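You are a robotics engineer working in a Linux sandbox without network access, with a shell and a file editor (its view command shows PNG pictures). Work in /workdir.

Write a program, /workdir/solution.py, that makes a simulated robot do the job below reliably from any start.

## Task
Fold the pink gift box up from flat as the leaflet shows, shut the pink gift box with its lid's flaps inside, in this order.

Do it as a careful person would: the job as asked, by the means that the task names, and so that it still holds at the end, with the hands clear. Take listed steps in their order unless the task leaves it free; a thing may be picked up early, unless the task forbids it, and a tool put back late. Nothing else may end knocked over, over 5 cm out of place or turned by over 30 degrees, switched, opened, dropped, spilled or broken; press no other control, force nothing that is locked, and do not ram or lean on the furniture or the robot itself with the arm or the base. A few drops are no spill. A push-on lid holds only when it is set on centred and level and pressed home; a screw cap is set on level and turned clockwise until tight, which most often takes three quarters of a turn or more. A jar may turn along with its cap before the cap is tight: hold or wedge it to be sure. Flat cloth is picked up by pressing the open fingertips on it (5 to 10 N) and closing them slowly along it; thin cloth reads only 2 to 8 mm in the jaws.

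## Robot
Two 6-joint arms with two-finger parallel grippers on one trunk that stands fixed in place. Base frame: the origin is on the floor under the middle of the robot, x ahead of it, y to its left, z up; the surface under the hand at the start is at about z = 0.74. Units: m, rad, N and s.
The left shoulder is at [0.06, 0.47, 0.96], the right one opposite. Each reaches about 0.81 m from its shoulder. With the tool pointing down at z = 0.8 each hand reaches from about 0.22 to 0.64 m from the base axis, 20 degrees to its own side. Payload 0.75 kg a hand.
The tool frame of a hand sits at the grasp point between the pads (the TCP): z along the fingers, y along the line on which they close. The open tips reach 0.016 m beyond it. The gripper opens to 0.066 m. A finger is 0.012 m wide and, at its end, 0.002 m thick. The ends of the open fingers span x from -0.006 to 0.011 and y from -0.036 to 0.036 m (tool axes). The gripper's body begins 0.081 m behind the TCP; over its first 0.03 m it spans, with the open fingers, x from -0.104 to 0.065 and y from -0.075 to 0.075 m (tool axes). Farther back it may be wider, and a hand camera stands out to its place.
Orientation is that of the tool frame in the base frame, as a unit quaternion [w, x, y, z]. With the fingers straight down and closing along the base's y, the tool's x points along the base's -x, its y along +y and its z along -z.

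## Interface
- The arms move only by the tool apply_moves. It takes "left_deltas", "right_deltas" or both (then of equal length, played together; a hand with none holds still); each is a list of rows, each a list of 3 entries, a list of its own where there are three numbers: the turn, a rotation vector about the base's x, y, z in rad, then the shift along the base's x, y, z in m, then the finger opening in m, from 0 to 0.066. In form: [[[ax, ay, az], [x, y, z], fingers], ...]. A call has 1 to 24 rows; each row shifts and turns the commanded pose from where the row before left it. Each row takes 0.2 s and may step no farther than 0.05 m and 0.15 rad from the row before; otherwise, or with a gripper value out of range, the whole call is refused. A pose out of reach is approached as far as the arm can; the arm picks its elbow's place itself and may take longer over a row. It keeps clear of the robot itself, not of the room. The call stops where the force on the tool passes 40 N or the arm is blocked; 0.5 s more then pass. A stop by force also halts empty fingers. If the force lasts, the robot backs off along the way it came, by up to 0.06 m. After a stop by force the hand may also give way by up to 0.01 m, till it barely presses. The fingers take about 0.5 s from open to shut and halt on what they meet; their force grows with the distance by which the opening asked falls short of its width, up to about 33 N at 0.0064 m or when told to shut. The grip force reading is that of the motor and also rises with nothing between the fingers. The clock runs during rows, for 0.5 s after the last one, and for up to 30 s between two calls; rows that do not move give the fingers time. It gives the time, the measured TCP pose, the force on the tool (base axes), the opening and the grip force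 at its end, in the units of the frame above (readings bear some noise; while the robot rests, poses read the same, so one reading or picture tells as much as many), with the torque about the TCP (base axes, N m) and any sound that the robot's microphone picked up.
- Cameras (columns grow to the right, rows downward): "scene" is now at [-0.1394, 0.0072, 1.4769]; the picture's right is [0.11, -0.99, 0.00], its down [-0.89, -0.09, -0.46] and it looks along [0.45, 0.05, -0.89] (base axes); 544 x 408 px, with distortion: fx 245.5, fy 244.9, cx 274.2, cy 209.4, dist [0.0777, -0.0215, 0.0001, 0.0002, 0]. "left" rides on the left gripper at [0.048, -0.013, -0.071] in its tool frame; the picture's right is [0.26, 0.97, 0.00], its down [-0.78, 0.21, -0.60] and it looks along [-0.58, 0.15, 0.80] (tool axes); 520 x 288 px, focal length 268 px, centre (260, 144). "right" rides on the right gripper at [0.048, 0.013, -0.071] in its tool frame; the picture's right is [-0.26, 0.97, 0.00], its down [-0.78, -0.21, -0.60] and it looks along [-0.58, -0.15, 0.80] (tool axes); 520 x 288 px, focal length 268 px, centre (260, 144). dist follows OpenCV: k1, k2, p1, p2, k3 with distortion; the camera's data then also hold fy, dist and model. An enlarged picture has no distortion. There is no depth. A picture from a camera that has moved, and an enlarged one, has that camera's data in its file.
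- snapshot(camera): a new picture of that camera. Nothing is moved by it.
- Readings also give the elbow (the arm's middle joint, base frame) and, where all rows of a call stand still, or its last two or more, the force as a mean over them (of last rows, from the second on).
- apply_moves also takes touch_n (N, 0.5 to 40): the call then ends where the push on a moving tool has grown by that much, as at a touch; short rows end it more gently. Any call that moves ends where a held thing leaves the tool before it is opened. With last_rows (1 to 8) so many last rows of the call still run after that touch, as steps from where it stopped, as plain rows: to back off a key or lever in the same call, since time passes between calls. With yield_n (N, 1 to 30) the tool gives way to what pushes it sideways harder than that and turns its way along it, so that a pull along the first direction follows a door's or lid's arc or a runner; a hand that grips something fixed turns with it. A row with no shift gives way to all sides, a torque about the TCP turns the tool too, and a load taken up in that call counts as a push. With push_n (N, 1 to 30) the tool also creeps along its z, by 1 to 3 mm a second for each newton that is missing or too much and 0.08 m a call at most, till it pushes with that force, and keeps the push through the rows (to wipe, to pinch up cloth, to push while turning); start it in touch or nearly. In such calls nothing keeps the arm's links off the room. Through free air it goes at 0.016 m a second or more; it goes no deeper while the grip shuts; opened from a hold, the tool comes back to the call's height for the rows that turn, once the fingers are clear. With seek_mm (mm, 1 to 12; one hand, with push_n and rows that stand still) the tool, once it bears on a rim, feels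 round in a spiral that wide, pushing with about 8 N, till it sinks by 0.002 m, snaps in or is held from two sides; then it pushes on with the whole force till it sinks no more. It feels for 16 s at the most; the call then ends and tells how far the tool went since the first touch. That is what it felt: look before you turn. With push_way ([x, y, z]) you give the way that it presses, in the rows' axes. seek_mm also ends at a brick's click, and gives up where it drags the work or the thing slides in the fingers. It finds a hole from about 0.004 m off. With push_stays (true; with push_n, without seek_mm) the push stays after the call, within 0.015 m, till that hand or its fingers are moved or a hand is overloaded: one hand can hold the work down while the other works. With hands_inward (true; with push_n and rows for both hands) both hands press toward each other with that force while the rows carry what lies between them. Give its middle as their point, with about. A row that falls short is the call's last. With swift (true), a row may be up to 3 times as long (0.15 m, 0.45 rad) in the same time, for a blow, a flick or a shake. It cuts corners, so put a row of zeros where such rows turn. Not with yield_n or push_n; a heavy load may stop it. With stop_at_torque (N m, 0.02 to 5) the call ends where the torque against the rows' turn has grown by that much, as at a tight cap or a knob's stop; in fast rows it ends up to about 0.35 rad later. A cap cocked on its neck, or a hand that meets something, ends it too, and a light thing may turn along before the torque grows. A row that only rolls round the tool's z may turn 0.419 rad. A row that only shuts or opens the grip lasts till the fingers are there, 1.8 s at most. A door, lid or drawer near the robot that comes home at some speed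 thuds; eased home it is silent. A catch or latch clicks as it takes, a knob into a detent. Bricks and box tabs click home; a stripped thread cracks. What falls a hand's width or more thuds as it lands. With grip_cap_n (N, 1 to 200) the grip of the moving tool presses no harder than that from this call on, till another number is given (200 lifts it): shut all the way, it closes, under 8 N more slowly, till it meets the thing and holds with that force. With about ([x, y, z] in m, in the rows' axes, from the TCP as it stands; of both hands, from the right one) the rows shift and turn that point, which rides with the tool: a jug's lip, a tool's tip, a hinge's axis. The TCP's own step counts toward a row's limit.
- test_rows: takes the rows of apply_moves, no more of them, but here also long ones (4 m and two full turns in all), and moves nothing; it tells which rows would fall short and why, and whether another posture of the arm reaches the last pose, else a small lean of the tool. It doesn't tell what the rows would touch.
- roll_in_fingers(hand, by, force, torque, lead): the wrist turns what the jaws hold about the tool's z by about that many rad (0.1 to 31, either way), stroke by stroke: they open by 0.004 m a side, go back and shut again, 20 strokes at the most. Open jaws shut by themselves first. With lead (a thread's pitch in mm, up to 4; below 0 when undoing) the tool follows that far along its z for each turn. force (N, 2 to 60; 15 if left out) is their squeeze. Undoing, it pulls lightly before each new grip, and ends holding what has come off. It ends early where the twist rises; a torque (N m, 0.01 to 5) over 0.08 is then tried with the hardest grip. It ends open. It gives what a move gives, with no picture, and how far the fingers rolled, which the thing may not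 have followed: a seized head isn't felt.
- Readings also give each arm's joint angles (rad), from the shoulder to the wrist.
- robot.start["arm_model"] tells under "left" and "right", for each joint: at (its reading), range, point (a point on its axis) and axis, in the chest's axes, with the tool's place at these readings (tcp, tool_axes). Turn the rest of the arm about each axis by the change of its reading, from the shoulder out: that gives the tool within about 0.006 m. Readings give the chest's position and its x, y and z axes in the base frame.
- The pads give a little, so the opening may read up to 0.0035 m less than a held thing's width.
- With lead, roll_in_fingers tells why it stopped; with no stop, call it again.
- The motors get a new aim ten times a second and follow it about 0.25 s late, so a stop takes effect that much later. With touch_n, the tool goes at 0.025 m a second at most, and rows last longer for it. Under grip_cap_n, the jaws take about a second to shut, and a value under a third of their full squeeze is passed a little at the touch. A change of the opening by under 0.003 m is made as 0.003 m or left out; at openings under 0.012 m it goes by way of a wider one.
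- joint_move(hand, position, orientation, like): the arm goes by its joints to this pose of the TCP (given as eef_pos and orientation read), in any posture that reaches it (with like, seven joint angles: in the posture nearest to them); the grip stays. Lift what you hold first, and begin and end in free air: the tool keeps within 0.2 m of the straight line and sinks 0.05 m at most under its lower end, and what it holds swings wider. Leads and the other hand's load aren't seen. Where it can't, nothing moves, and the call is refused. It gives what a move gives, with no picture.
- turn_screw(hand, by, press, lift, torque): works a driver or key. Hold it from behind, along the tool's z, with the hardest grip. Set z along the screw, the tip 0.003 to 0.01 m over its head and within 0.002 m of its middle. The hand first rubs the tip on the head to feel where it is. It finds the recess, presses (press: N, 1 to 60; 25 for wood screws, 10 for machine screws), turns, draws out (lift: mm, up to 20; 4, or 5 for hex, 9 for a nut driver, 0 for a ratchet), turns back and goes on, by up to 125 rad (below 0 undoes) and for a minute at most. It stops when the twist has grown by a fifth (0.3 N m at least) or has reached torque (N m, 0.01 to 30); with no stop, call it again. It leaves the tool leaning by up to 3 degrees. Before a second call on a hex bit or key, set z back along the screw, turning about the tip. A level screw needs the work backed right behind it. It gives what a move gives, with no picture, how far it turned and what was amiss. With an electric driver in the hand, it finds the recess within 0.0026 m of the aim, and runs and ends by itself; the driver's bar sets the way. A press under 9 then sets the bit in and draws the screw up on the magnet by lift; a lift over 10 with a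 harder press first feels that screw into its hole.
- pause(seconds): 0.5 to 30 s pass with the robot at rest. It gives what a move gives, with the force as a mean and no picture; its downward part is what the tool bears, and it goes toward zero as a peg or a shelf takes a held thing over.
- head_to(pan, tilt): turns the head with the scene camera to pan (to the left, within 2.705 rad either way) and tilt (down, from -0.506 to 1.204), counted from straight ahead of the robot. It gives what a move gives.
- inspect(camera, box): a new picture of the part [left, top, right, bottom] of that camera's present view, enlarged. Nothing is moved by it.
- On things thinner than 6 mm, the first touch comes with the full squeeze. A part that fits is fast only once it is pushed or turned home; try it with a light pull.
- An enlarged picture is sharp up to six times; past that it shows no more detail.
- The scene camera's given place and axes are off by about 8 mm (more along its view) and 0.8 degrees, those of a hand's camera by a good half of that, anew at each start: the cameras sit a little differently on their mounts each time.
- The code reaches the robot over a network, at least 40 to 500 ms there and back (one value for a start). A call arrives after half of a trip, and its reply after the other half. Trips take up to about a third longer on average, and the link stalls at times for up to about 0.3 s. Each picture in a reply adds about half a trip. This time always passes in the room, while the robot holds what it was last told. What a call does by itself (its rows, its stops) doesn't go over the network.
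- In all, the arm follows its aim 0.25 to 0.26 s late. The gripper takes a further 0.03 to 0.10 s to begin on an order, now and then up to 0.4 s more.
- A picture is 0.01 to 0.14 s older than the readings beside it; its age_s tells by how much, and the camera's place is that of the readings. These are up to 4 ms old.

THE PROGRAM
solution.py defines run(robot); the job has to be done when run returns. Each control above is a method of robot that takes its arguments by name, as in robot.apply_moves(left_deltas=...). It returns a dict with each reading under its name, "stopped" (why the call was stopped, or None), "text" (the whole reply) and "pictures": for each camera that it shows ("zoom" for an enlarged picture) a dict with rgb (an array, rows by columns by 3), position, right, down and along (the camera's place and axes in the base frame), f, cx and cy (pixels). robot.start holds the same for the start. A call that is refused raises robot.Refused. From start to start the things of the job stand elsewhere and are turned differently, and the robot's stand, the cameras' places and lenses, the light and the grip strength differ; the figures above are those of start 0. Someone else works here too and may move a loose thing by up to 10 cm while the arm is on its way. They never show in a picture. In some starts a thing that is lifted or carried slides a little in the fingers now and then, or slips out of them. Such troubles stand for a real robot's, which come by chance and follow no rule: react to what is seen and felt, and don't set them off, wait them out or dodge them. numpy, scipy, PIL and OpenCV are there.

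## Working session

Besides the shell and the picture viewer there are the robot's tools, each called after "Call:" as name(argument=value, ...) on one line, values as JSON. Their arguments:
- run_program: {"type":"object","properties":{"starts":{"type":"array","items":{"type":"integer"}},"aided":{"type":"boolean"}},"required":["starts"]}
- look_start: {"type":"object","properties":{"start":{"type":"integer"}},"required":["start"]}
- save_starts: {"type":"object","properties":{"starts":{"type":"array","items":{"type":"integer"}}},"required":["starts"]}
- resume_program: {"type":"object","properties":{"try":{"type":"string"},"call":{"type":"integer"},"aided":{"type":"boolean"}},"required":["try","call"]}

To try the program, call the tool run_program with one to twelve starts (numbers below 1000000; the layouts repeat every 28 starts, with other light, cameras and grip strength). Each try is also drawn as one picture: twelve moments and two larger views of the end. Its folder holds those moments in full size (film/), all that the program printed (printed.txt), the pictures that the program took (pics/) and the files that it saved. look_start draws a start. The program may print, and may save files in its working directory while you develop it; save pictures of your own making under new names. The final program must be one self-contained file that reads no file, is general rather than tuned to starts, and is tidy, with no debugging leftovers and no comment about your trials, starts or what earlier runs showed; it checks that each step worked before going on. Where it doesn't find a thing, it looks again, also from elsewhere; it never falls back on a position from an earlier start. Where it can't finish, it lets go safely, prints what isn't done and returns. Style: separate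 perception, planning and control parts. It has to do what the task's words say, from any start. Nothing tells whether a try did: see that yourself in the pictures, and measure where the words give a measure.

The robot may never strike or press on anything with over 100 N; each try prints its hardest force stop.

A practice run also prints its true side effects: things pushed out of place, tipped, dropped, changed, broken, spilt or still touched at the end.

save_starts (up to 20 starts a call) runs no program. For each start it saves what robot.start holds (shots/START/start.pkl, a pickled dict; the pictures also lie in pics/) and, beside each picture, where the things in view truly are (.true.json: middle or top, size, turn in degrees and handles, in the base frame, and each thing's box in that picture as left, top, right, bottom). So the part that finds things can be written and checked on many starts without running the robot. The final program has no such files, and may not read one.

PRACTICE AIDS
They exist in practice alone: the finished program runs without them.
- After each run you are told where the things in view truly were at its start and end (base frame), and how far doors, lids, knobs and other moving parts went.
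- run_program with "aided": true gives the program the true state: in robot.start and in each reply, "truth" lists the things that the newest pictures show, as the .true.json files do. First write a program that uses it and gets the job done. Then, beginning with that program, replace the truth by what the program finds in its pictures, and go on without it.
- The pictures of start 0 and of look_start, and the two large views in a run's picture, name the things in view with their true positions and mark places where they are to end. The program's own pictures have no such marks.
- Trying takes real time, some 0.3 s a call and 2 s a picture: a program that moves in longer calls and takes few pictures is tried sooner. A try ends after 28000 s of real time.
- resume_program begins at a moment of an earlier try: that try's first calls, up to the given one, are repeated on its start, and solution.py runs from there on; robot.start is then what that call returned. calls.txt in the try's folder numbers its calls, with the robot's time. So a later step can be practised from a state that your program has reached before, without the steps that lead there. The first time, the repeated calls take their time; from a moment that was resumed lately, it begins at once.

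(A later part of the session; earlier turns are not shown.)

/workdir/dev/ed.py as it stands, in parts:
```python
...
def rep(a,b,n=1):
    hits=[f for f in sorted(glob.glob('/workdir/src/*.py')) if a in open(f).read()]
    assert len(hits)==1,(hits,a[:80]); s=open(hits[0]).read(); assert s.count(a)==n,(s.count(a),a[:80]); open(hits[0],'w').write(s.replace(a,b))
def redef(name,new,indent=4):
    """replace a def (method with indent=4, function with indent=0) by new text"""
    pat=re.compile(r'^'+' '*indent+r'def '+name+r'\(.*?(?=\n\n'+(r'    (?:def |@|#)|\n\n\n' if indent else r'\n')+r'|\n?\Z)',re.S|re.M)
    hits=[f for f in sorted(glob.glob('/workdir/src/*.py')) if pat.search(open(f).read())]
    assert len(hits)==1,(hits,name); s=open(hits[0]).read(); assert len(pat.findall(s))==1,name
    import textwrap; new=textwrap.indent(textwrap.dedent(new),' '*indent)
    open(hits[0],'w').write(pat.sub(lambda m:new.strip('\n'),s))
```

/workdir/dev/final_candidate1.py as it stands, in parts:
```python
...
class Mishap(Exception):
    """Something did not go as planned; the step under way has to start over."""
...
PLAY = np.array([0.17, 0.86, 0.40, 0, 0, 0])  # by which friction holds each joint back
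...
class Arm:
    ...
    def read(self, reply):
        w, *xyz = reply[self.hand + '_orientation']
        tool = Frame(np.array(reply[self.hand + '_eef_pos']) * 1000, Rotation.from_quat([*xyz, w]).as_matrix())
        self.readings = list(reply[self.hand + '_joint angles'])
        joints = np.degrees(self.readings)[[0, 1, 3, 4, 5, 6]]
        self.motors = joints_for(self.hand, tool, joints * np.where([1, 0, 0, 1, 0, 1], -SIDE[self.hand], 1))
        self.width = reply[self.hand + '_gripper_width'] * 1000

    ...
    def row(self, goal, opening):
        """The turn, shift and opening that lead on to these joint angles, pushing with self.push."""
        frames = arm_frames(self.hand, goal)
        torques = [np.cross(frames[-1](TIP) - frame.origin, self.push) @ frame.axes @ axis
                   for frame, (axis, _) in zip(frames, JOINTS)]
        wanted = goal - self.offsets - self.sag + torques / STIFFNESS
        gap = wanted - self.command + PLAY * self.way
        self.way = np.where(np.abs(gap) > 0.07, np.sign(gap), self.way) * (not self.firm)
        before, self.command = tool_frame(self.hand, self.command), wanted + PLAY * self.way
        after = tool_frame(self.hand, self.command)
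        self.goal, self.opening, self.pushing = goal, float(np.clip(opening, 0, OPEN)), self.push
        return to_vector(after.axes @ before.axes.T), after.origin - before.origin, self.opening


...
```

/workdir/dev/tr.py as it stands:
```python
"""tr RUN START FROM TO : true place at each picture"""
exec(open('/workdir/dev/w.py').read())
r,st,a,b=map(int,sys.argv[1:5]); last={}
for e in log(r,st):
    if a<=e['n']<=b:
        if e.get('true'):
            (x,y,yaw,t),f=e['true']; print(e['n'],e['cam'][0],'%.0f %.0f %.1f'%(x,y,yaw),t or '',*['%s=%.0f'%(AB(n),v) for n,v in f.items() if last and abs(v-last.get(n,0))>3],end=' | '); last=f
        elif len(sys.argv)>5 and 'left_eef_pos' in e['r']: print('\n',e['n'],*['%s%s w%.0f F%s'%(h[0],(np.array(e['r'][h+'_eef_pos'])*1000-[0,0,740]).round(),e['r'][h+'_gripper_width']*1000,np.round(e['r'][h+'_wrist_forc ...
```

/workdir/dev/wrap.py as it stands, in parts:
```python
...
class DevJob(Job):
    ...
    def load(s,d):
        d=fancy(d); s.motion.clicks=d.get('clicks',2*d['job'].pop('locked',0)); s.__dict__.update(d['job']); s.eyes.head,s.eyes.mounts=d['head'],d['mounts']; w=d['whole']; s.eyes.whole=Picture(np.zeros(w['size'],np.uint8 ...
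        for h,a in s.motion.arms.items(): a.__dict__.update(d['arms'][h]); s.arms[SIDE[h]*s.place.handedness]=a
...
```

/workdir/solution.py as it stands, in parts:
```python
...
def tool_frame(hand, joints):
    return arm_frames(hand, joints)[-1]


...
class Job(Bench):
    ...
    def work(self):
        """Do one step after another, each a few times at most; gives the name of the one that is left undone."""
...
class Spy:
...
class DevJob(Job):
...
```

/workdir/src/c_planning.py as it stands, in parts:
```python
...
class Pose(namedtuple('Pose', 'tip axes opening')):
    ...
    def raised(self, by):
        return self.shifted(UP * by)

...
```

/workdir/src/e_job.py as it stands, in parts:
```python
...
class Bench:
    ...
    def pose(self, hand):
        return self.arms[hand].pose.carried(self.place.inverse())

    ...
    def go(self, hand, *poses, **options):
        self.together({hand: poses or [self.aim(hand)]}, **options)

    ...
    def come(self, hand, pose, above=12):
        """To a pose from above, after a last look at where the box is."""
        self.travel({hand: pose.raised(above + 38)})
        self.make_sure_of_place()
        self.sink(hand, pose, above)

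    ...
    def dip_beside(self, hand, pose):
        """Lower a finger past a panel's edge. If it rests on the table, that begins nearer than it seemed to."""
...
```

```bash
cd /workdir && python3 - <<'E'
exec(open('/workdir/dev/ed.py').read())
redef('dip_beside','''def dip_beside(self, hand, pose):
    """Lower a finger past a panel's edge. If the table is in its way, that begins nearer than it seemed to."""
    self.come(hand, pose.raised(24), above=0)
    try:
        self.go(hand, pose, step=4)
        if self.pose(hand).lowest > pose.lowest + 12:
            raise Mishap('the finger did not get past the edge of the card')
    except Mishap:
        if pose.lowest < 0:
            self.edge -= 8
        raise
''',indent=4)
E
grep -n "def dip_beside" -B2 -A14 src/e_job.py; cat dev/ed.py | head -20; python3 dev/tr.py 96 101 283 299 lr | cut -c1-170; echo; python3 dev/tr.py 96 104 275 292 lr | cut -c1-170
```

```text
202-            self.travel(goals)
203-
204:    def dip_beside(self, hand, pose):
205-        """Lower a finger past a panel's edge. If the table is in its way, that begins nearer than it seemed to."""
206-        self.come(hand, pose.raised(24), above=0)
207-        try:
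208-            self.go(hand, pose, step=4)
209-            if self.pose(hand).lowest > pose.lowest + 12:
210-                raise Mishap('the finger did not get past the edge of the card')
211-        except Mishap:
212-            if pose.lowest < 0:
213-                self.edge -= 8
214-            raise
215-
216-    def shut_on_card(self, hand, *poses):
217-        self.go(hand, *poses, dwell=3)
218-        if not EMPTY < self.arms[hand].width < 12:
import glob,re
def rep(a,b,n=1):
    hits=[f for f in sorted(glob.glob('/workdir/src/*.py')) if a in open(f).read()]
    assert len(hits)==1,(hits,a[:80]); s=open(hits[0]).read(); assert s.count(a)==n,(s.count(a),a[:80]); open(hits[0],'w').write(s.replace(a,b))
def redef(name,new,indent=4):
    """replace a def (method with indent=4, function with indent=0) by new text"""
    pat=re.compile(r'^'+' '*indent+r'def '+name+r'\(.*?(?=\n\n'+(r'    (?:def |@|#)|\n\n\n' if indent else r'\n')+r'|\n?\Z)',re.S|re.M)
    hits=[f for f in sorted(glob.glob('/workdir/src/*.py')) if pat.search(open(f).read())]
    assert len(hits)==1,(hits,name); s=open(hits[0]).read(); assert len(pat.findall(s))==1,name
    import textwrap; new=textwrap.indent(textwrap.dedent(new),' '*indent)
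    open(hits[0],'w').write(pat.sub(lambda m:new.strip('\n'),s))

 283 l[454. 115.  57.] w56 F[ 3. -2.  6.] r[520.  -4.  35.] w50 F[-10.  -8.   4.] 
 284 l[454. 116.  57.] w55 F[ 2. -2.  6.] r[517.  -3.  35.] w2 F[15. 12.  0.] 
 285 l[454. 116.  56.] w55 F[ 2. -2.  6.] r[513.  -4.  36.] w2 F[13.  8.  0.] 286 s 430 33 -2.5  | 
 287 l[451.  99.  39.] w48 F[-7.  6.  5.] r[513.  -4.  36.] w2 F[-3. -2. 10.] 
 288 l[450.  96.  34.] w38 F[ 2. -2.  2.] r[513.  -4.  36.] w2 F[-8. -6.  1.] 
 289 l[450.  96.  38.] w36 F[ 2. -1. -6.] r[514.  -4.  38.] w2 F[ 3.  3. -4.] 
 290 l[452.  95.  38.] w21 F[-9.  9.  4.] r[518.  -7.  38.] w2 F[ 5.  4. -5.] 
 291 l[449.  98.  38.] w20 F[ 8. -8. -2.] r[515.  -5.  39.] w2 F[ 4.  3. -4.] 
 292 l[451. 104.  41.] w18 F[10. -9. -4.] r[515.  -4.  40.] w2 F[ 4.  3. -4.] 
 293 l[451.  96.  43.] w18 F[-10.  11.   6.] r[517.  -6.  40.] w2 F[ 4.  2. -5.] 
 294 l[454. 104.  47.] w16 F[ 2. -2. -2.] r[517.  -6.  40.] w2 F[ 4.  2. -3.] 
 295 l[452.  95.  46.] w17 F[-10.  10.   8.] r[518.  -8.  40.] w2 F[ 3.  1. -6.] 
 296 l[455. 104.  49.] w14 F[ 9. -6.  2.] r[518.  -7.  41.] w2 F[ 3.  1. -4.] 
 297 l[453.  95.  48.] w16 F[-9. 10. 10.] r[519.  -9.  40.] w2 F[ 3.  1. -4.] 
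 298 l[452.  97.  49.] w14 F[11. -9.  3.] r[518.  -8.  41.] w2 F[ 2.  0. -4.] 299 s 435 28 -2.5 1 IW=63 WT=96 | 


 275 l[443. 141.  83.] w55 F[-8.  6.  1.] r[327.   4.  34.] w2 F[ 4.  4. -4.] 
 276 l[445. 111.  61.] w55 F[-5.  8.  8.] r[328.   3.  34.] w2 F[ 4.  2. -4.] 
 277 l[446. 111.  59.] w55 F[ 1. -0.  9.] r[330.   2.  34.] w2 F[ 2.  4. -8.] 
 278 l[446. 112.  59.] w55 F[ 2. -1.  8.] r[332.   3.  38.] w36 F[ 3.  4. -4.] 
 279 l[446. 112.  59.] w55 F[ 2. -2.  7.] r[333. -11.  89.] w36 F[ 1.  3. -6.] 
 280 l[446. 112.  58.] w55 F[ 1. -2.  9.] r[332. -13.  99.] w36 F[ 4.  4. -5.] 
 281 l[446. 112.  58.] w55 F[ 1. -2.  7.] r[515.  -4. 103.] w50 F[-15. -11.   0.] 282 s 423 33 -1.3  | 
 283 l[446. 112.  58.] w55 F[ 2. -2.  8.] r[513.  -5.  71.] w50 F[2. 1. 3.] 
 284 l[445. 112.  58.] w55 F[ 1. -2.  7.] r[516.  -6.  35.] w50 F[-12. -10.   4.] 
 285 l[445. 113.  56.] w55 F[ 1. -1.  6.] r[515.  -4.  36.] w2 F[17. 12.  0.] 
 286 l[444. 113.  56.] w55 F[ 1. -1.  6.] r[510.  -5.  35.] w2 F[10.  7. -1.] 287 s 422 33 -1.6  WT=74 FFE=90 FS=92 | 
 288 l[443.  98.  40.] w48 F[-6.  5.  5.] r[510.  -5.  35.] w2 F[ 4.  3. 10.] 
 289 l[441.  93.  35.] w38 F[-6.  6.  7.] r[510.  -5.  35.] w2 F[ 5.  3. 12.] 
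 290 l[438.  92.  31.] w21 F[-7.  8.  8.] r[511.  -6.  35.] w2 F[ 4.  2. 10.] 
 291 l[436.  94.  31.] w20 F[ 11. -12.  -5.] r[509.  -4.  35.] w2 F[ 2.  2. 11.] 
 292 l[439. 103.  33.] w14 F[ 11. -10.  -4.] r[509.  -4.  35.] w2 F[ 3.  1. 12.] 
```

```bash
cd /workdir && python3 - <<'E'
import pickle,numpy as np,glob
np.set_printoptions(precision=1,suppress=True,linewidth=200)
for f,a,b in (('096_start101',286,292),('091_start69',296,306)):
    L=pickle.load(open(f'/workdir/runs/{f}/log.pkl','rb')); print(f)
    for e in L:
        if a<=e['n']<=b and 'left_eef_pos' in e['r']:
            r=e['r']; print(e['n'],r['t'],'L',np.array(r['left_eef_pos'])*1000,r['left_wrist_force'],'%.1f'%(r['left_gripper_width']*1000),'|R',np.array(r['right_eef_pos'])*1000,r['right_wrist_force'],'%.1f'%(r['right_gripper_width']*1000),(r.get('stopped') or '')[:90])
# where do 'left the tool' stops occur in rolling?
from collections import Counter
C=Counter();n=0
for f in sorted(glob.glob('runs/09[126]_start*/log.pkl')):
    L=pickle.load(open(f,'rb')); n+=1
    R=[e for e in L if e['task'].startswith('rolling')]
    ins=[e['n'] for e in R if e['name']=='inspect']
    st=[(e['n']-R[0]['n'],e['r']['stopped'].split('(')[1][:1]) for e in R if e['r'].get('stopped') and 'left the tool' in e['r']['stopped']]
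    print(f[5:17],[k-R[0]['n'] for k in ins][:6],st)
E
```

```text
096_start101
287 571.1 L [450.8  99.1 778.6] [-7.4, 6.1, 5.0] 47.9 |R [513.2  -3.8 775.5] [-2.9, -2.1, 10.3] 2.2 
288 572.9 L [449.5  96.4 774. ] [2.2, -1.5, 2.0] 38.5 |R [512.9  -4.1 775.7] [-8.1, -5.5, 0.6] 2.2 stopped in row 4 (left hand): the held thing left the tool; the commanded pose is now the 
289 574.9 L [450.5  95.5 778. ] [1.7, -0.7, -5.6] 36.4 |R [514.3  -3.7 777.6] [3.4, 3.2, -4.2] 2.2 
290 577.1 L [451.7  95.  778.3] [-9.0, 9.0, 4.2] 20.9 |R [517.5  -7.3 778.5] [4.8, 3.6, -5.1] 2.2 
291 578.5 L [449.   97.7 778.4] [8.5, -7.7, -2.5] 19.8 |R [515.2  -4.6 779.2] [4.1, 2.8, -4.3] 2.2 
292 580.7 L [451.2 103.7 780.9] [10.0, -8.6, -4.0] 18.0 |R [515.2  -4.5 779.6] [4.2, 3.2, -4.0] 2.2 
091_start69
296 533.1 L [518.    9.2 809.3] [14.6, -10.6, -4.9] 50.0 |R [ 436.1 -112.9  786.1] [1.7, 1.5, 9.6] 55.8 
297 534.7 L [516.6   2.8 782.3] [-8.2, 6.5, 5.0] 50.0 |R [ 436.1 -113.   785.9] [1.3, 1.7, 8.6] 55.8 
298 536.3 L [514.4   3.  781.2] [14.8, -11.4, -0.6] 1.9 |R [ 436.1 -113.5  784.8] [0.1, 0.5, 7.1] 55.5 
299 537.5 L [510.9   3.5 780.9] [12.7, -7.6, -0.1] 2.1 |R [ 435.6 -113.4  784.4] [0.7, 0.6, 7.4] 55.4 
301 539.8 L [511.    3.6 780.9] [1.7, -0.9, 9.9] 2.1 |R [ 433.  -100.8  769.5] [-7.3, -4.6, 5.7] 48.8 
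302 541.4 L [510.9   3.6 780.9] [1.5, -1.5, 10.7] 2.1 |R [433.7 -96.4 765. ] [-6.5, -4.4, 7.0] 37.3 
303 543.1 L [511.2   3.9 780.8] [-2.2, 1.9, 1.3] 2.1 |R [436.7 -96.6 764.5] [5.5, 5.1, 2.0] 27.3 stopped in row 4 (right hand): the held thing left the tool; the commanded pose is now the
304 544.7 L [516.6   4.1 784.9] [-3.3, 2.6, 1.6] 2.1 |R [442.7 -98.1 772.3] [-7.1, -7.4, 2.1] 21.4 
305 545.9 L [513.5   1.1 785.5] [-2.6, 1.8, -0.4] 2.1 |R [ 439.8 -101.4  772.4] [10.4, 10.8, -5.9] 20.9 
306 547.9 L [514.3   1.5 785.7] [-1.5, 0.8, 0.4] 2.1 |R [ 437.5 -105.8  770.6] [9.2, 8.0, -6.9] 20.0 
091_start28/ [1, 6, 16, 21, 33, 40] []
091_start33/ [1, 6, 16, 21, 35, 48] []
091_start34/ [1, 6, 16, 21, 33, 49] [(24, 'r')]
091_start42/ [2, 7, 12, 14, 19, 29] []
091_start44/ [2, 7, 12, 14, 19, 29] []
091_start66/ [2, 7, 12, 14, 19, 29] []
091_start69/ [1, 6, 16, 22, 35, 43] [(25, 'r'), (83, 'r'), (85, 'r')]
091_start73/ [2, 7, 12, 14, 19, 29] [(38, 'l')]
092_start56/ [1, 6, 16, 21, 33, 47] []
092_start57/ [1, 6, 16, 21, 35, 50] [(24, 'r')]
092_start59/ [1, 6, 16, 22, 34, 48] []
092_start61/ [1, 6, 16, 21, 33, 47] []
092_start62/ [2, 7, 12, 14, 19, 29] []
092_start64/ [2, 7, 12, 14, 19, 29] [(38, 'r')]
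092_start65/ [1, 6, 16, 21, 35, 48] []
092_start67/ [1, 6, 16, 21, 37, 49] []
092_start68/ [2, 7, 12, 14, 19, 29] []
092_start70/ [1, 6, 16, 21, 35, 49] []
092_start71/ [1, 6, 16, 21, 33, 48] []
092_start72/ [2, 7, 12, 14, 19, 29] []
096_start101 [1, 6, 16, 21, 34, 42] [(23, 'l'), (82, 'l'), (84, 'l'), (85, 'l')]
096_start104 [1, 6, 16, 21, 33, 46] []
096_start84/ [1, 6, 16, 21, 37, 52] []
096_start95/ [1, 6, 16, 21, 35, 47] []
```

```bash
cd /workdir && cat > dev/replay.py <<'E'
"""replay RUN START FROM A B: feed logged replies to that run's solution, print the commands"""
import sys,pickle,os,numpy as np,cv2
run,start,n0,A,B=map(int,sys.argv[1:6]); d=f'/workdir/runs/{run:03d}_start{start}'
L=pickle.load(open(d+'/log.pkl','rb')); byn={e['n']:e for e in L}; src=open(d+'/solution.py').read(); os.chdir('/tmp'); exec(src)
class R:
    Refused=KeyError; n=n0
    def __getattr__(s,name):
        def call(**k):
            s.n+=1; e=byn[s.n]; assert e['name']==name,(s.n,name,e['name']); r=dict(e['r']); r['text']=r.get('stopped') or ''
            if s.n>B: raise SystemExit
            if 'pic' in e: p=dict(e['pic']); p['rgb']=cv2.imdecode(p['rgb'],1)[...,::-1]; r['pictures']={'zoom' if name=='inspect' else k['camera']:p}
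            elif s.n>=A:
                for h,a in job.motion.arms.items():
                    rows=k.get(h+'_deltas',[]); c=tool_frame(h,a.command).origin; m=np.array(r[h+'_eef_pos'])*1000
                    print(s.n,h[0],len(rows),'sum',np.sum([x[1] for x in rows],0)*1000 if rows else '','cmd-meas',c-m,'F',r[h+'_wrist_force'],'push',a.push,'way',a.way[:3],'sag',a.sag[:3],a.anchored,(r.get('stopped') or '')[:17])
            return r
        return call
rb=R(); rb.__dict__['start']=[x['r'] for x in L if x['n']<=n0 and 'left_eef_pos' in x['r']][-1]
spy=Spy(rb,n0); job=DevJob(spy); job.spy=spy; spy.job=job; job.load(byn[n0]['check']); job.work()
E
python3 dev/replay.py 96 101 264 283 291 2>&1 | tail -20 | cut -c1-200
```

```text
283 l 0 sum  cmd-meas [-0.8  2.7 -1.8] F [3.4, -1.9, 6.4] push [ 0.  2. -3.] way [1. 1. 1.] sag [0.2 1.2 0.3] True 
283 r 5 sum [  6.7   2.7 -25.3] cmd-meas [ 4.9  2.6 10.8] F [-10.5, -8.3, 4.5] push [0. 0. 0.] way [-1.  1. -1.] sag [-0.   1.5  0.8] True 
284 l 0 sum  cmd-meas [-1.2  1.9 -1.4] F [2.2, -1.7, 6.2] push [ 0.  2. -3.] way [1. 1. 1.] sag [0.2 1.2 0.3] True 
284 r 5 sum [-4.4  3.7 14.5] cmd-meas [ 3.4  5.  24.7] F [15.4, 12.1, 0.3] push [0. 0. 0.] way [ 1. -1.  1.] sag [-0.   1.5  0.8] True 
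285 l 0 sum  cmd-meas [-0.7  2.  -1.1] F [1.8, -1.9, 5.9] push [ 0.  2. -3.] way [1. 1. 1.] sag [0.2 1.2 0.3] True 
285 r 3 sum [-15.    4.7  -9.4] cmd-meas [-7.6 10.4 14.9] F [13.3, 7.5, 0.3] push [-2.   0.1 -4. ] way [ 1. -1.  1.] sag [-0.   1.5  0.8] True 
287 l 7 sum [ -2.8 -21.8 -13.2] cmd-meas [-0.8 -3.3  3.6] F [-7.4, 6.1, 5.0] push [ 0.  0. -6.] way [-1.  1. -1.] sag [0.2 1.2 0.3] True 
287 r 7 sum [  6.3 -14.3 -22. ] cmd-meas [-1.4 -3.7 -6.9] F [-2.9, -2.1, 10.3] push [ 0.  0. -6.] way [-1.  1.  1.] sag [-0.   1.5  0.8] True 
288 l 5 sum [-1.4 -2.1 -7. ] cmd-meas [-0.9 -2.7  1.2] F [2.2, -1.5, 2.0] push [ 0.  0. -6.] way [-1.  1. -1.] sag [0.2 1.2 0.3] True stopped in row 4 
288 r 0 sum  cmd-meas [-1.1 -3.4 -7.1] F [-8.1, -5.5, 0.6] push [ 0.  0. -6.] way [-1.  1.  1.] sag [-0.   1.5  0.8] True stopped in row 4 
289 l 3 sum [ 3.2 -6.  17.4] cmd-meas [ 2.2 -5.1 13.4] F [1.7, -0.7, -5.6] push [ 0.  0. -6.] way [-1. -1. -1.] sag [0.2 1.2 0.3] False 
289 r 3 sum [ 1.9  4.1 14.8] cmd-meas [ 0.5  3.7 12.9] F [3.4, 3.2, -4.2] push [ 0.  0. -6.] way [ 1. -1.  0.] sag [-0.   1.5  0.8] False 
290 l 7 sum [ -4.9   2.8 -19.8] cmd-meas [-3.9 -1.8 -6.7] F [-9.0, 9.0, 4.2] push [ 0.  0. -3.] way [-1.  1. -1.] sag [0.2 1.2 0.3] False 
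290 r 0 sum  cmd-meas [-2.7  7.3 12. ] F [4.8, 3.6, -5.1] push [ 0.  0. -6.] way [ 1. -1.  0.] sag [-0.   1.5  0.8] False 
291 l 3 sum [ 3.5  6.3 14.2] cmd-meas [2.3 1.8 7.4] F [8.5, -7.7, -2.5] push [ 0.  0. -2.] way [ 1. -1.  1.] sag [0.2 1.2 0.3] False 
291 r 0 sum  cmd-meas [-0.4  4.6 11.3] F [4.1, 2.8, -4.3] push [ 0.  0. -6.] way [ 1. -1.  0.] sag [-0.   1.5  0.8] False 
```

```bash
cd /workdir && python3 - <<'E'
exec(open('/workdir/dev/ed.py').read())
rep("""        gap = wanted - self.command + PLAY * self.way
""","""        gap = wanted - self.command + (self.sag if self.pushing is None else PLAY * self.way)
""")
E
dev/mk until=wings from=96:101:264
```

```text
(no output)
```

Call:
resume_program(try="096_start101", call=264, aided=true)

```text
start 101: the program ran to its end; ended at 748 s after 117 calls; force stops 0; side effects: none; picture: runs/097_start101/film.png
truly, at the start (base frame, m): pink gift box middle [0.453, 0.046, 0.741], turned -170.0 degrees; pink gift box right lid wing middle [0.386, -0.163, 0.741], turned to 0.0 degrees (shut 90.0, open 0.0); pink gift box right back ear middle [0.359, -0.07, 0.741], turned to 0.0 degrees (shut 90.0, open 0.0); pink gift box lid middle [0.487, -0.142, 0.741], turned to 0.0 degrees (shut 90.0, open 0.0); pink gift box inner wall middle [0.427, 0.192, 0.741], turned to -0.0 degrees (shut 90.0, open 0.0); pink gift box wall top middle [0.431, 0.168, 0.741], turned to -0.0 degrees (shut 90.0, open 0.0); pink gift box back wall middle [0.471, -0.05, 0.741], turned to -0.0 degrees (shut 90.0, open 0.0); pink gift box front wall middle [0.436, 0.143, 0.741], turned to -0.0 degrees (shut 90.0, open 0.0); pink gift box right front ear middle [0.324, 0.125, 0.741], turned to 0.0 degrees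 (shut 90.0, open 0.0); pink gift box lid flap middle [0.503, -0.229, 0.741], turned to 0.0 degrees (shut 90.0, open 0.0); pink gift box right side middle [0.342, 0.026, 0.741], turned to 0.0 degrees (shut 90.0, open 0.0); pink gift box left lid wing middle [0.589, -0.126, 0.741], turned to 0.0 degrees (shut 90.0, open 0.0); pink gift box left front ear middle [0.546, 0.165, 0.741], turned to -0.0 degrees (shut 90.0, open 0.0); pink gift box left back ear middle [0.581, -0.03, 0.741], turned to 0.0 degrees (shut 90.0, open 0.0); pink gift box left side middle [0.564, 0.066, 0.741], turned to 0.0 degrees (shut 90.0, open 0.0); leaflet middle [0.712, 0.114, 0.873], turned -93.0 degrees
truly, at the end (base frame, m): pink gift box middle [0.421, 0.038, 0.742], turned 180.0 degrees; pink gift box lid middle [0.42, -0.153, 0.741], turned to 0.0 degrees (shut 90.0, open 0.0); pink gift box right lid wing middle [0.316, -0.155, 0.742], turned to 0.1 degrees (shut 90.0, open 0.0); pink gift box lid flap middle [0.419, -0.242, 0.742], turned to 0.3 degrees (shut 90.0, open 0.0); pink gift box right back ear middle [0.353, -0.037, 0.763], turned to 83.9 degrees (shut 90.0, open 0.0); pink gift box back wall middle [0.42, -0.06, 0.742], turned to -0.0 degrees (shut 90.0, open 0.0); pink gift box left lid wing middle [0.523, -0.157, 0.742], turned to 1.0 degrees (shut 90.0, open 0.0); pink gift box left back ear middle [0.488, -0.039, 0.763], turned to 81.5 degrees (shut 90.0, open 0.0); pink gift box wall top middle [0.422, 0.112, 0.785], turned to 80.4 degrees (shut 90.0, open 0.0); pink gift box right side middle [0.329, 0.039, 0.763], turned to 88.6 degrees (shut 90.0, open 0.0); pink gift box front wall middle [0.422, 0.115, 0.763], turned to 89.4 degrees (shut 90.0, open 0.0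); pink gift box right front ear middle [0.357, 0.112, 0.764], turned to 89.5 degrees (shut 90.0, open 0.0); pink gift box inner wall middle [0.422, 0.108, 0.765], turned to 98.5 degrees (shut 90.0, open 0.0); pink gift box left side middle [0.513, 0.037, 0.763], turned to 90.0 degrees (shut 90.0, open 0.0); blue vent cap middle [0.495, 0.56, 0.748], turned -90.0 degrees; refill bottle middle [0.585, 0.56, 0.767], turned -90.0 degrees
truly, parts that move: pink gift box right lid wing turns from 90 (shut) to 0 (open) degrees: 0 at the start, -1.4 to 0.4 on the way, 0.1 at the end; pink gift box right back ear turns from 90 (shut) to 0 (open) degrees: 0 at the start, 0 to 153 on the way, 83.9 at the end; pink gift box lid turns from 90 (shut) to 0 (open) degrees: 0 at the start, -0.1 to 9.5 on the way, 0 at the end; pink gift box inner wall turns from 90 (shut) to 0 (open) degrees: -0 at the start, -0 to 111.2 on the way, 98.5 at the end; pink gift box wall top turns from 90 (shut) to 0 (open) degrees: -0 at the start, -0.2 to 98.7 on the way, 80.4 at the end; pink gift box back wall turns from 90 (shut) to 0 (open) degrees: -0 at the start, -1.4 to 6 on the way, -0 at the end; pink gift box front wall turns from 90 (shut) to 0 (open) degrees: -0 at the start, -1.4 to 91.5 on the way, 89.4 at the end; pink gift box right front ear turns from 90 (shut) to 0 (open) degrees: 0 at the start, -0.2 to 151.6 on the way, 89.5 at the end
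While rolling the front wall in: the front wall does not close.
```

```bash
cd /workdir; dev/o 97 101 | tail -40; python3 dev/tr.py 97 101 275 305 lr
```

```text
#### runs/097_start101
264 == rolling the front wall in t=0
298 MISHAP the front wall does not close roll_front:1591/squeeze_front:1564
299   . 435 31 -3 NBE=84 NS=89 NFE=90 FW=88 WT=92 FBE=82 IW=68 FS=92 FFE=90 L[95 34 21]e[3 2 1]w2 F[ 15 -68 28]e[ 3 5 13]w15
310  seen 437 26 -2.8   NBE=84 NS=73 NFE=84 FW=52 WT=57(saw 36) FBE=82 IW=40(saw 61) FS=74 FFE=83
310 == rolling the front wall in t=595
370 !! heard: click, click
381  seen 421 38 -0.6   NS=89 NFE=90 FW=89 WT=80(saw 90) IW=98(saw 90) FS=90 FFE=90
381 end t=746

 275 l[451. 117.  58.] w55 F[-7. 10. 10.] r[332.   7.  33.] w2 F[ 3.  1. -1.] 
 276 l[452. 117.  56.] w56 F[ 3. -2.  8.] r[334.   6.  34.] w2 F[ 2.  5. -7.] 
 277 l[452. 117.  56.] w56 F[ 3. -2.  8.] r[335.   7.  35.] w36 F[ 1. -0. -5.] 
 278 l[452. 117.  56.] w56 F[ 3. -2.  9.] r[337.  -5.  88.] w36 F[ 4.  6. -5.] 
 279 l[452. 118.  56.] w56 F[ 3. -3.  8.] r[331. -13.  93.] w36 F[ 5.  8. -5.] 
 280 l[452. 118.  55.] w56 F[ 2. -2.  9.] r[524.  -2. 101.] w50 F[-14. -10.   2.] 281 s 432 34 -1.9  | 
 282 l[452. 118.  55.] w56 F[ 1. -2.  8.] r[520.  -4.  65.] w50 F[2. 1. 3.] 
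 283 l[452. 118.  55.] w56 F[ 2. -2.  8.] r[521.  -3.  32.] w50 F[-5. -4.  4.] 
 284 l[452. 118.  55.] w56 F[ 1. -1.  6.] r[519.  -2.  32.] w2 F[16. 12.  0.] 
 285 l[452. 118.  54.] w56 F[ 1. -1.  7.] r[514.  -4.  33.] w2 F[14. 10.  0.] 286 s 430 34 -2.8  WT=75 FS=92 FFE=90 | 
 287 l[451. 102.  38.] w48 F[-5.  5.  7.] r[514.  -4.  33.] w2 F[-5. -3. 11.] 
 288 l[447.  98.  32.] w38 F[-6.  5.  6.] r[514.  -4.  33.] w2 F[-5. -4. 12.] 
 289 l[445.  97.  28.] w27 F[ 4. -5.  1.] r[514.  -4.  33.] w2 F[-6. -6.  1.] 
 290 l[445.  98.  31.] w23 F[-7.  6.  1.] r[515.  -4.  33.] w2 F[4. 2. 3.] 
 291 l[444. 101.  32.] w21 F[ 12. -12.  -7.] r[513.  -2.  33.] w2 F[0. 1. 3.] 
 292 l[447. 106.  34.] w20 F[ 11. -11.  -7.] r[513.  -2.  33.] w2 F[-0.  2.  3.] 
 293 l[446.  98.  37.] w20 F[-11.  12.   4.] r[516.  -4.  33.] w2 F[1. 0. 4.] 
 294 l[448. 106.  40.] w17 F[10. -8. -3.] r[515.  -4.  33.] w2 F[-0.  1.  2.] 
 295 l[447.  98.  40.] w18 F[-10.  12.   7.] r[517.  -6.  32.] w2 F[-0. -0.  3.] 
 296 l[451. 106.  45.] w15 F[ 7. -6.  0.] r[517.  -5.  32.] w2 F[ 0. -1.  4.] 
 297 l[448.  98.  43.] w17 F[-9. 10.  7.] r[518.  -7.  33.] w2 F[ 0. -1.  3.] 
 298 l[449.  99.  45.] w15 F[10. -9.  1.] r[518.  -6.  33.] w2 F[-0. -0.  4.] 299 s 435 31 -3.1  NFE=90 WT=92 IW=68 | 
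 300 l[451.  97.  46.] w15 F[ 4. -3. -4.] r[521.  -3.  44.] w30 F[ 7.  6. -6.] 
 301 l[451.  97.  46.] w15 F[ 2. -3. -4.] r[518. -32.  86.] w30 F[12.  8. -6.] 
 302 l[453.  93.  55.] w30 F[-2.  1. -5.] r[518. -32.  86.] w30 F[ 9.  8. -5.] 
 303 l[452.  95. 104.] w30 F[-1.  0. -6.] r[518. -32.  86.] w30 F[ 9.  7. -4.] 
 304 l[451.  96. 105.] w30 F[-1. -1. -6.] r[514. -34.  87.] w30 F[ 4.  3. -6.] 
 305 l[452.  96. 106.] w30 F[ 0. -1. -5.] r[512. -35.  87.] w30 F[-2. -1.  3.] 
```

```bash
cd /workdir; cat src/d_control.py
```

```text
# ======================================================================== control

PLAY = np.array([0.17, 0.86, 0.40, 0, 0, 0])  # by which friction holds each joint back
USUAL_SAG = np.array([0, 0.8, 0.6, 0, 0, 0])
STIFFNESS = np.array([1050, 5240, 4010, 1050, 1750, 350])  # N mm per degree
EMPTY = 0.7  # jaws that read less hold nothing


class Arm:
    """Turns true joint angles into the robot's rows, making up for the joints' offsets, sag and friction."""

    def __init__(self, hand, reply):
        self.hand, self.offsets, self.sag, self.opening = hand, np.zeros(6), np.zeros(6), OPEN
        self.push, self.firm, self.holding = ZERO, False, False
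        self.read(reply)
        self.start_from_rest()
        self.give_up_aim()

    def read(self, reply):
        w, *xyz = reply[self.hand + '_orientation']
        tool = Frame(np.array(reply[self.hand + '_eef_pos']) * 1000, Rotation.from_quat([*xyz, w]).as_matrix())
        self.readings = list(reply[self.hand + '_joint angles'])
        joints = np.degrees(self.readings)[[0, 1, 3, 4, 5, 6]]
        self.motors = joints_for(self.hand, tool, joints * np.where([1, 0, 0, 1, 0, 1], -SIDE[self.hand], 1))
        self.width = reply[self.hand + '_gripper_width'] * 1000

    def start_from_rest(self):
        """The robot now takes about the measured pose for the commanded one, so the arm has ceased to push."""
        self.command, self.way, self.pushing, self.anchored = self.motors, np.zeros(6), None, False

    def fall_short(self):
        """The robot has not taken up the last rows: go on from where the arm stands."""
        self.command, self.anchored = self.motors - self.sag + PLAY * self.way, False

    def give_up_aim(self):
        self.goal = self.motors + self.offsets

    def set_offsets(self, offsets):
        self.goal, self.offsets = self.goal + offsets - self.offsets, offsets

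    def pose_at(self, joints):
        tool = tool_frame(self.hand, joints)
        return Pose(tool(TIP), tool.axes, self.opening)

    @property
    def aim(self):
        return self.pose_at(self.goal)

    @property
    def pose(self):
        return self.pose_at(self.motors + self.offsets)

    def learn_sag(self):
        """Near a straight wrist the two rolls can't be told apart, so the forearm's is given little of it."""
        self.sag = self.motors - self.command + PLAY * self.way
        excess = self.sag[3] - np.clip(self.sag[3], -0.6, 0.6)
        self.sag += excess * np.array([0, 0, 0, -1, 0, cos(self.motors[4])])

    def rows_to(self, goal):
        """Over how many rows a step has to be spread, so that neither the joints nor the push change abruptly."""
        before = ZERO if self.pushing is None else self.pushing
        return max(np.abs(goal - self.goal).max() / 11, length(self.push - before) / 4.5)

    def row(self, goal, opening):
        """The turn, shift and opening that lead on to these joint angles, pushing with self.push."""
        frames = arm_frames(self.hand, goal)
        torques = [np.cross(frames[-1](TIP) - frame.origin, self.push) @ frame.axes @ axis
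                   for frame, (axis, _) in zip(frames, JOINTS)]
        wanted = goal - self.offsets - self.sag + torques / STIFFNESS
        gap = wanted - self.command + (self.sag if self.pushing is None else PLAY * self.way)
        self.way = np.where(np.abs(gap) > 0.07, np.sign(gap), self.way) * (not self.firm)
        before, self.command = tool_frame(self.hand, self.command), wanted + PLAY * self.way
        after = tool_frame(self.hand, self.command)
        self.goal, self.opening, self.pushing = goal, float(np.clip(opening, 0, OPEN)), self.push
        return to_vector(after.axes @ before.axes.T), after.origin - before.origin, self.opening


def rows_between(start, end, step, swing):
    return max(1, int(np.ceil(max(length(end.tip - start.tip) / step,
                                  length(to_vector(end.axes @ start.axes.T)) / swing) - 1e-6)))


def part_way(start, end, share):
    return Pose(start.tip + (end.tip - start.tip) * share,
                from_vector(to_vector(end.axes @ start.axes.T) * share) @ start.axes, end.opening)


def reach_for(hand, pose, near=None):
    """The joint angles for a pose, or for one a little nearer where the arm can't stretch so far."""
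    inward = (SHOULDER[hand] - pose.tip) * [1, 1, 0]
    for short in range(13):
        joints = joints_for(hand, pose.shifted(inward / length(inward) * short).tool, near)
        if np.all(joints > LOWEST) and np.all(joints < HIGHEST):
            return joints
    raise Mishap('a pose is out of reach')


class Motion:
    """Moves the arms through poses given in the robot's base frame."""

    def __init__(self, robot):
        self.robot, self.clicks = robot, 0
        self.arms = {hand: Arm(hand, robot.start) for hand in HANDS}

    def follow(self, paths, step=35, swing=6.3, lag=0, **options):
        """Straight lines through each arm's poses, in step with each other; the jaws follow so many rows late."""
        count = max(map(len, paths.values()))
        paths = {arm: [arm.aim, *path] + [path[-1]] * (count - len(path)) for arm, path in paths.items()}
        tracks = {arm: [(arm.goal, arm.opening)] for arm in paths}
        for k in range(count):
            rows = max(rows_between(path[k], path[k + 1], step, swing) for path in paths.values())
            for arm, path in paths.items():
                for row in range(1, rows + 1):
                    pose = part_way(path[k], path[k + 1], row / rows)
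                    tracks[arm].append((reach_for(arm.hand, pose, tracks[arm][-1][0]), pose.opening))
        self.play({arm: [(track[min(k, len(track) - 1)][0], track[max(k - lag, 0)][1])
                         for k in range(1, len(track) + lag)] for arm, track in tracks.items()}, **options)

    def swing(self, goals):
        """By the joints to a pose for each arm, with the fingertips never lower than on the straight way."""
        for arm in goals:
            if not arm.anchored:
                self.anchor(arm)
        ends = {arm: reach_for(arm.hand, pose) for arm, pose in goals.items()}
        rows = max(max(int(np.abs(ends[arm] - arm.goal).max() / 7), rows_between(arm.aim, pose, 35, 6.3))
                   for arm, pose in goals.items())
        tracks = {arm: [] for arm in goals}
        for arm, goal in goals.items():
            for share in np.linspace(0, 1, rows + 1)[1:]:
                joints = arm.goal + (ends[arm] - arm.goal) * share
                pose = arm.pose_at(joints)
                dip = max(part_way(arm.aim, goal, share).tip[2] - pose.tip[2], 0)
                tracks[arm].append((joints_for(arm.hand, pose.raised(dip).tool, joints), goal.opening))
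        self.play(tracks, dwell=1, free=True)

    def anchor(self, arm):
        """Rows only change the commanded pose; a short move by the joints makes it known again."""
        tool = Frame(UP * 8) @ tool_frame(arm.hand, arm.motors)
        *xyz, w = Rotation.from_matrix(tool.axes).as_quat().tolist()
        with suppress(self.robot.Refused):
            reply = self.robot.joint_move(hand=arm.hand, position=(tool.origin / 1000).tolist(),
                                          orientation=[w, *xyz], like=arm.readings)
            arm.command, arm.anchored = joints_for(arm.hand, tool, arm.motors), True
            arm.sag, arm.way = USUAL_SAG, np.zeros(6)
            self.take_in(reply)

    def play(self, tracks, dwell=0, free=False):
        """Send tracks of joint angles and openings, then dwell for some rows. free: they end in free air."""
        count, stops = max(map(len, tracks.values())), 0
        pending = [{arm: track[min(k, count - 1)] for arm, track in tracks.items()} for k in range(count + dwell)]
        while pending:
            resting = {arm: (arm.goal, arm.opening) for arm in self.arms.values()
                       if not np.array_equal(arm.push, arm.pushing)}
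            done, stopped = self.send([{**resting, **step} for step in pending[:18]])
            pending, stops = pending[done:], stops + bool(stopped)
            if stopped:
                for arm in tracks:
                    arm.give_up_aim()
            if any(arm.holding and arm.width < EMPTY for arm in self.arms.values()):
                raise Mishap('the card slipped out of the fingers')
            if stopped and ('left the tool' not in stopped or stops > 6):
                raise Mishap('a move was ' + stopped.split(' (the readings')[0])
        if free:
            for arm in tracks:
                arm.learn_sag()

    def send(self, steps):
        """Send steps as rows; gives how many of them were done, and why the robot stopped, if it did."""
        rows, owners = {arm.hand + '_deltas': [] for arm in steps[0]}, []
        for k, step in enumerate(steps):
            least = max(arm.rows_to(goal) for arm, (goal, _) in step.items())
            moves = {arm.hand + '_deltas': arm.row(*target) for arm, target in step.items()}
            parts = 1 + int(max(max(length(spin) / 8.4, length(shift) / 49, least)
                                for spin, shift, _ in moves.values()))
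            owners += [k] * parts
            for name, (spin, shift, opening) in moves.items():
                row = [np.radians(spin / parts).tolist(), (shift / parts / 1000).tolist(), opening / 1000]
                rows[name] += [row] * parts
        for first in range(0, len(owners), 24):
            try:
                reply = self.robot.apply_moves(**{name: part[first:first + 24] for name, part in rows.items()})
            except self.robot.Refused as refusal:
                for arm in steps[0]:
                    arm.fall_short()
                return 0, f'refused ({refusal})'
            self.take_in(reply)
            if reply['stopped']:
                row = re.search(r'stopped in row (\d+)', reply['text'])
                return owners[min(first + (int(row.group(1)) if row else 1), len(owners)) - 1], reply['stopped']
        return len(steps), None

    def take_in(self, reply):
        """A stop halts both arms, whichever of them brought it about."""
        self.clicks += reply['text'].count('click')
        for arm in self.arms.values():
            arm.read(reply)
            if reply['stopped']:
                arm.start_from_rest()
            elif re.search(arm.hand + ' hand.*short by 0.0*[1-9]', reply['text']):
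                arm.fall_short()
```

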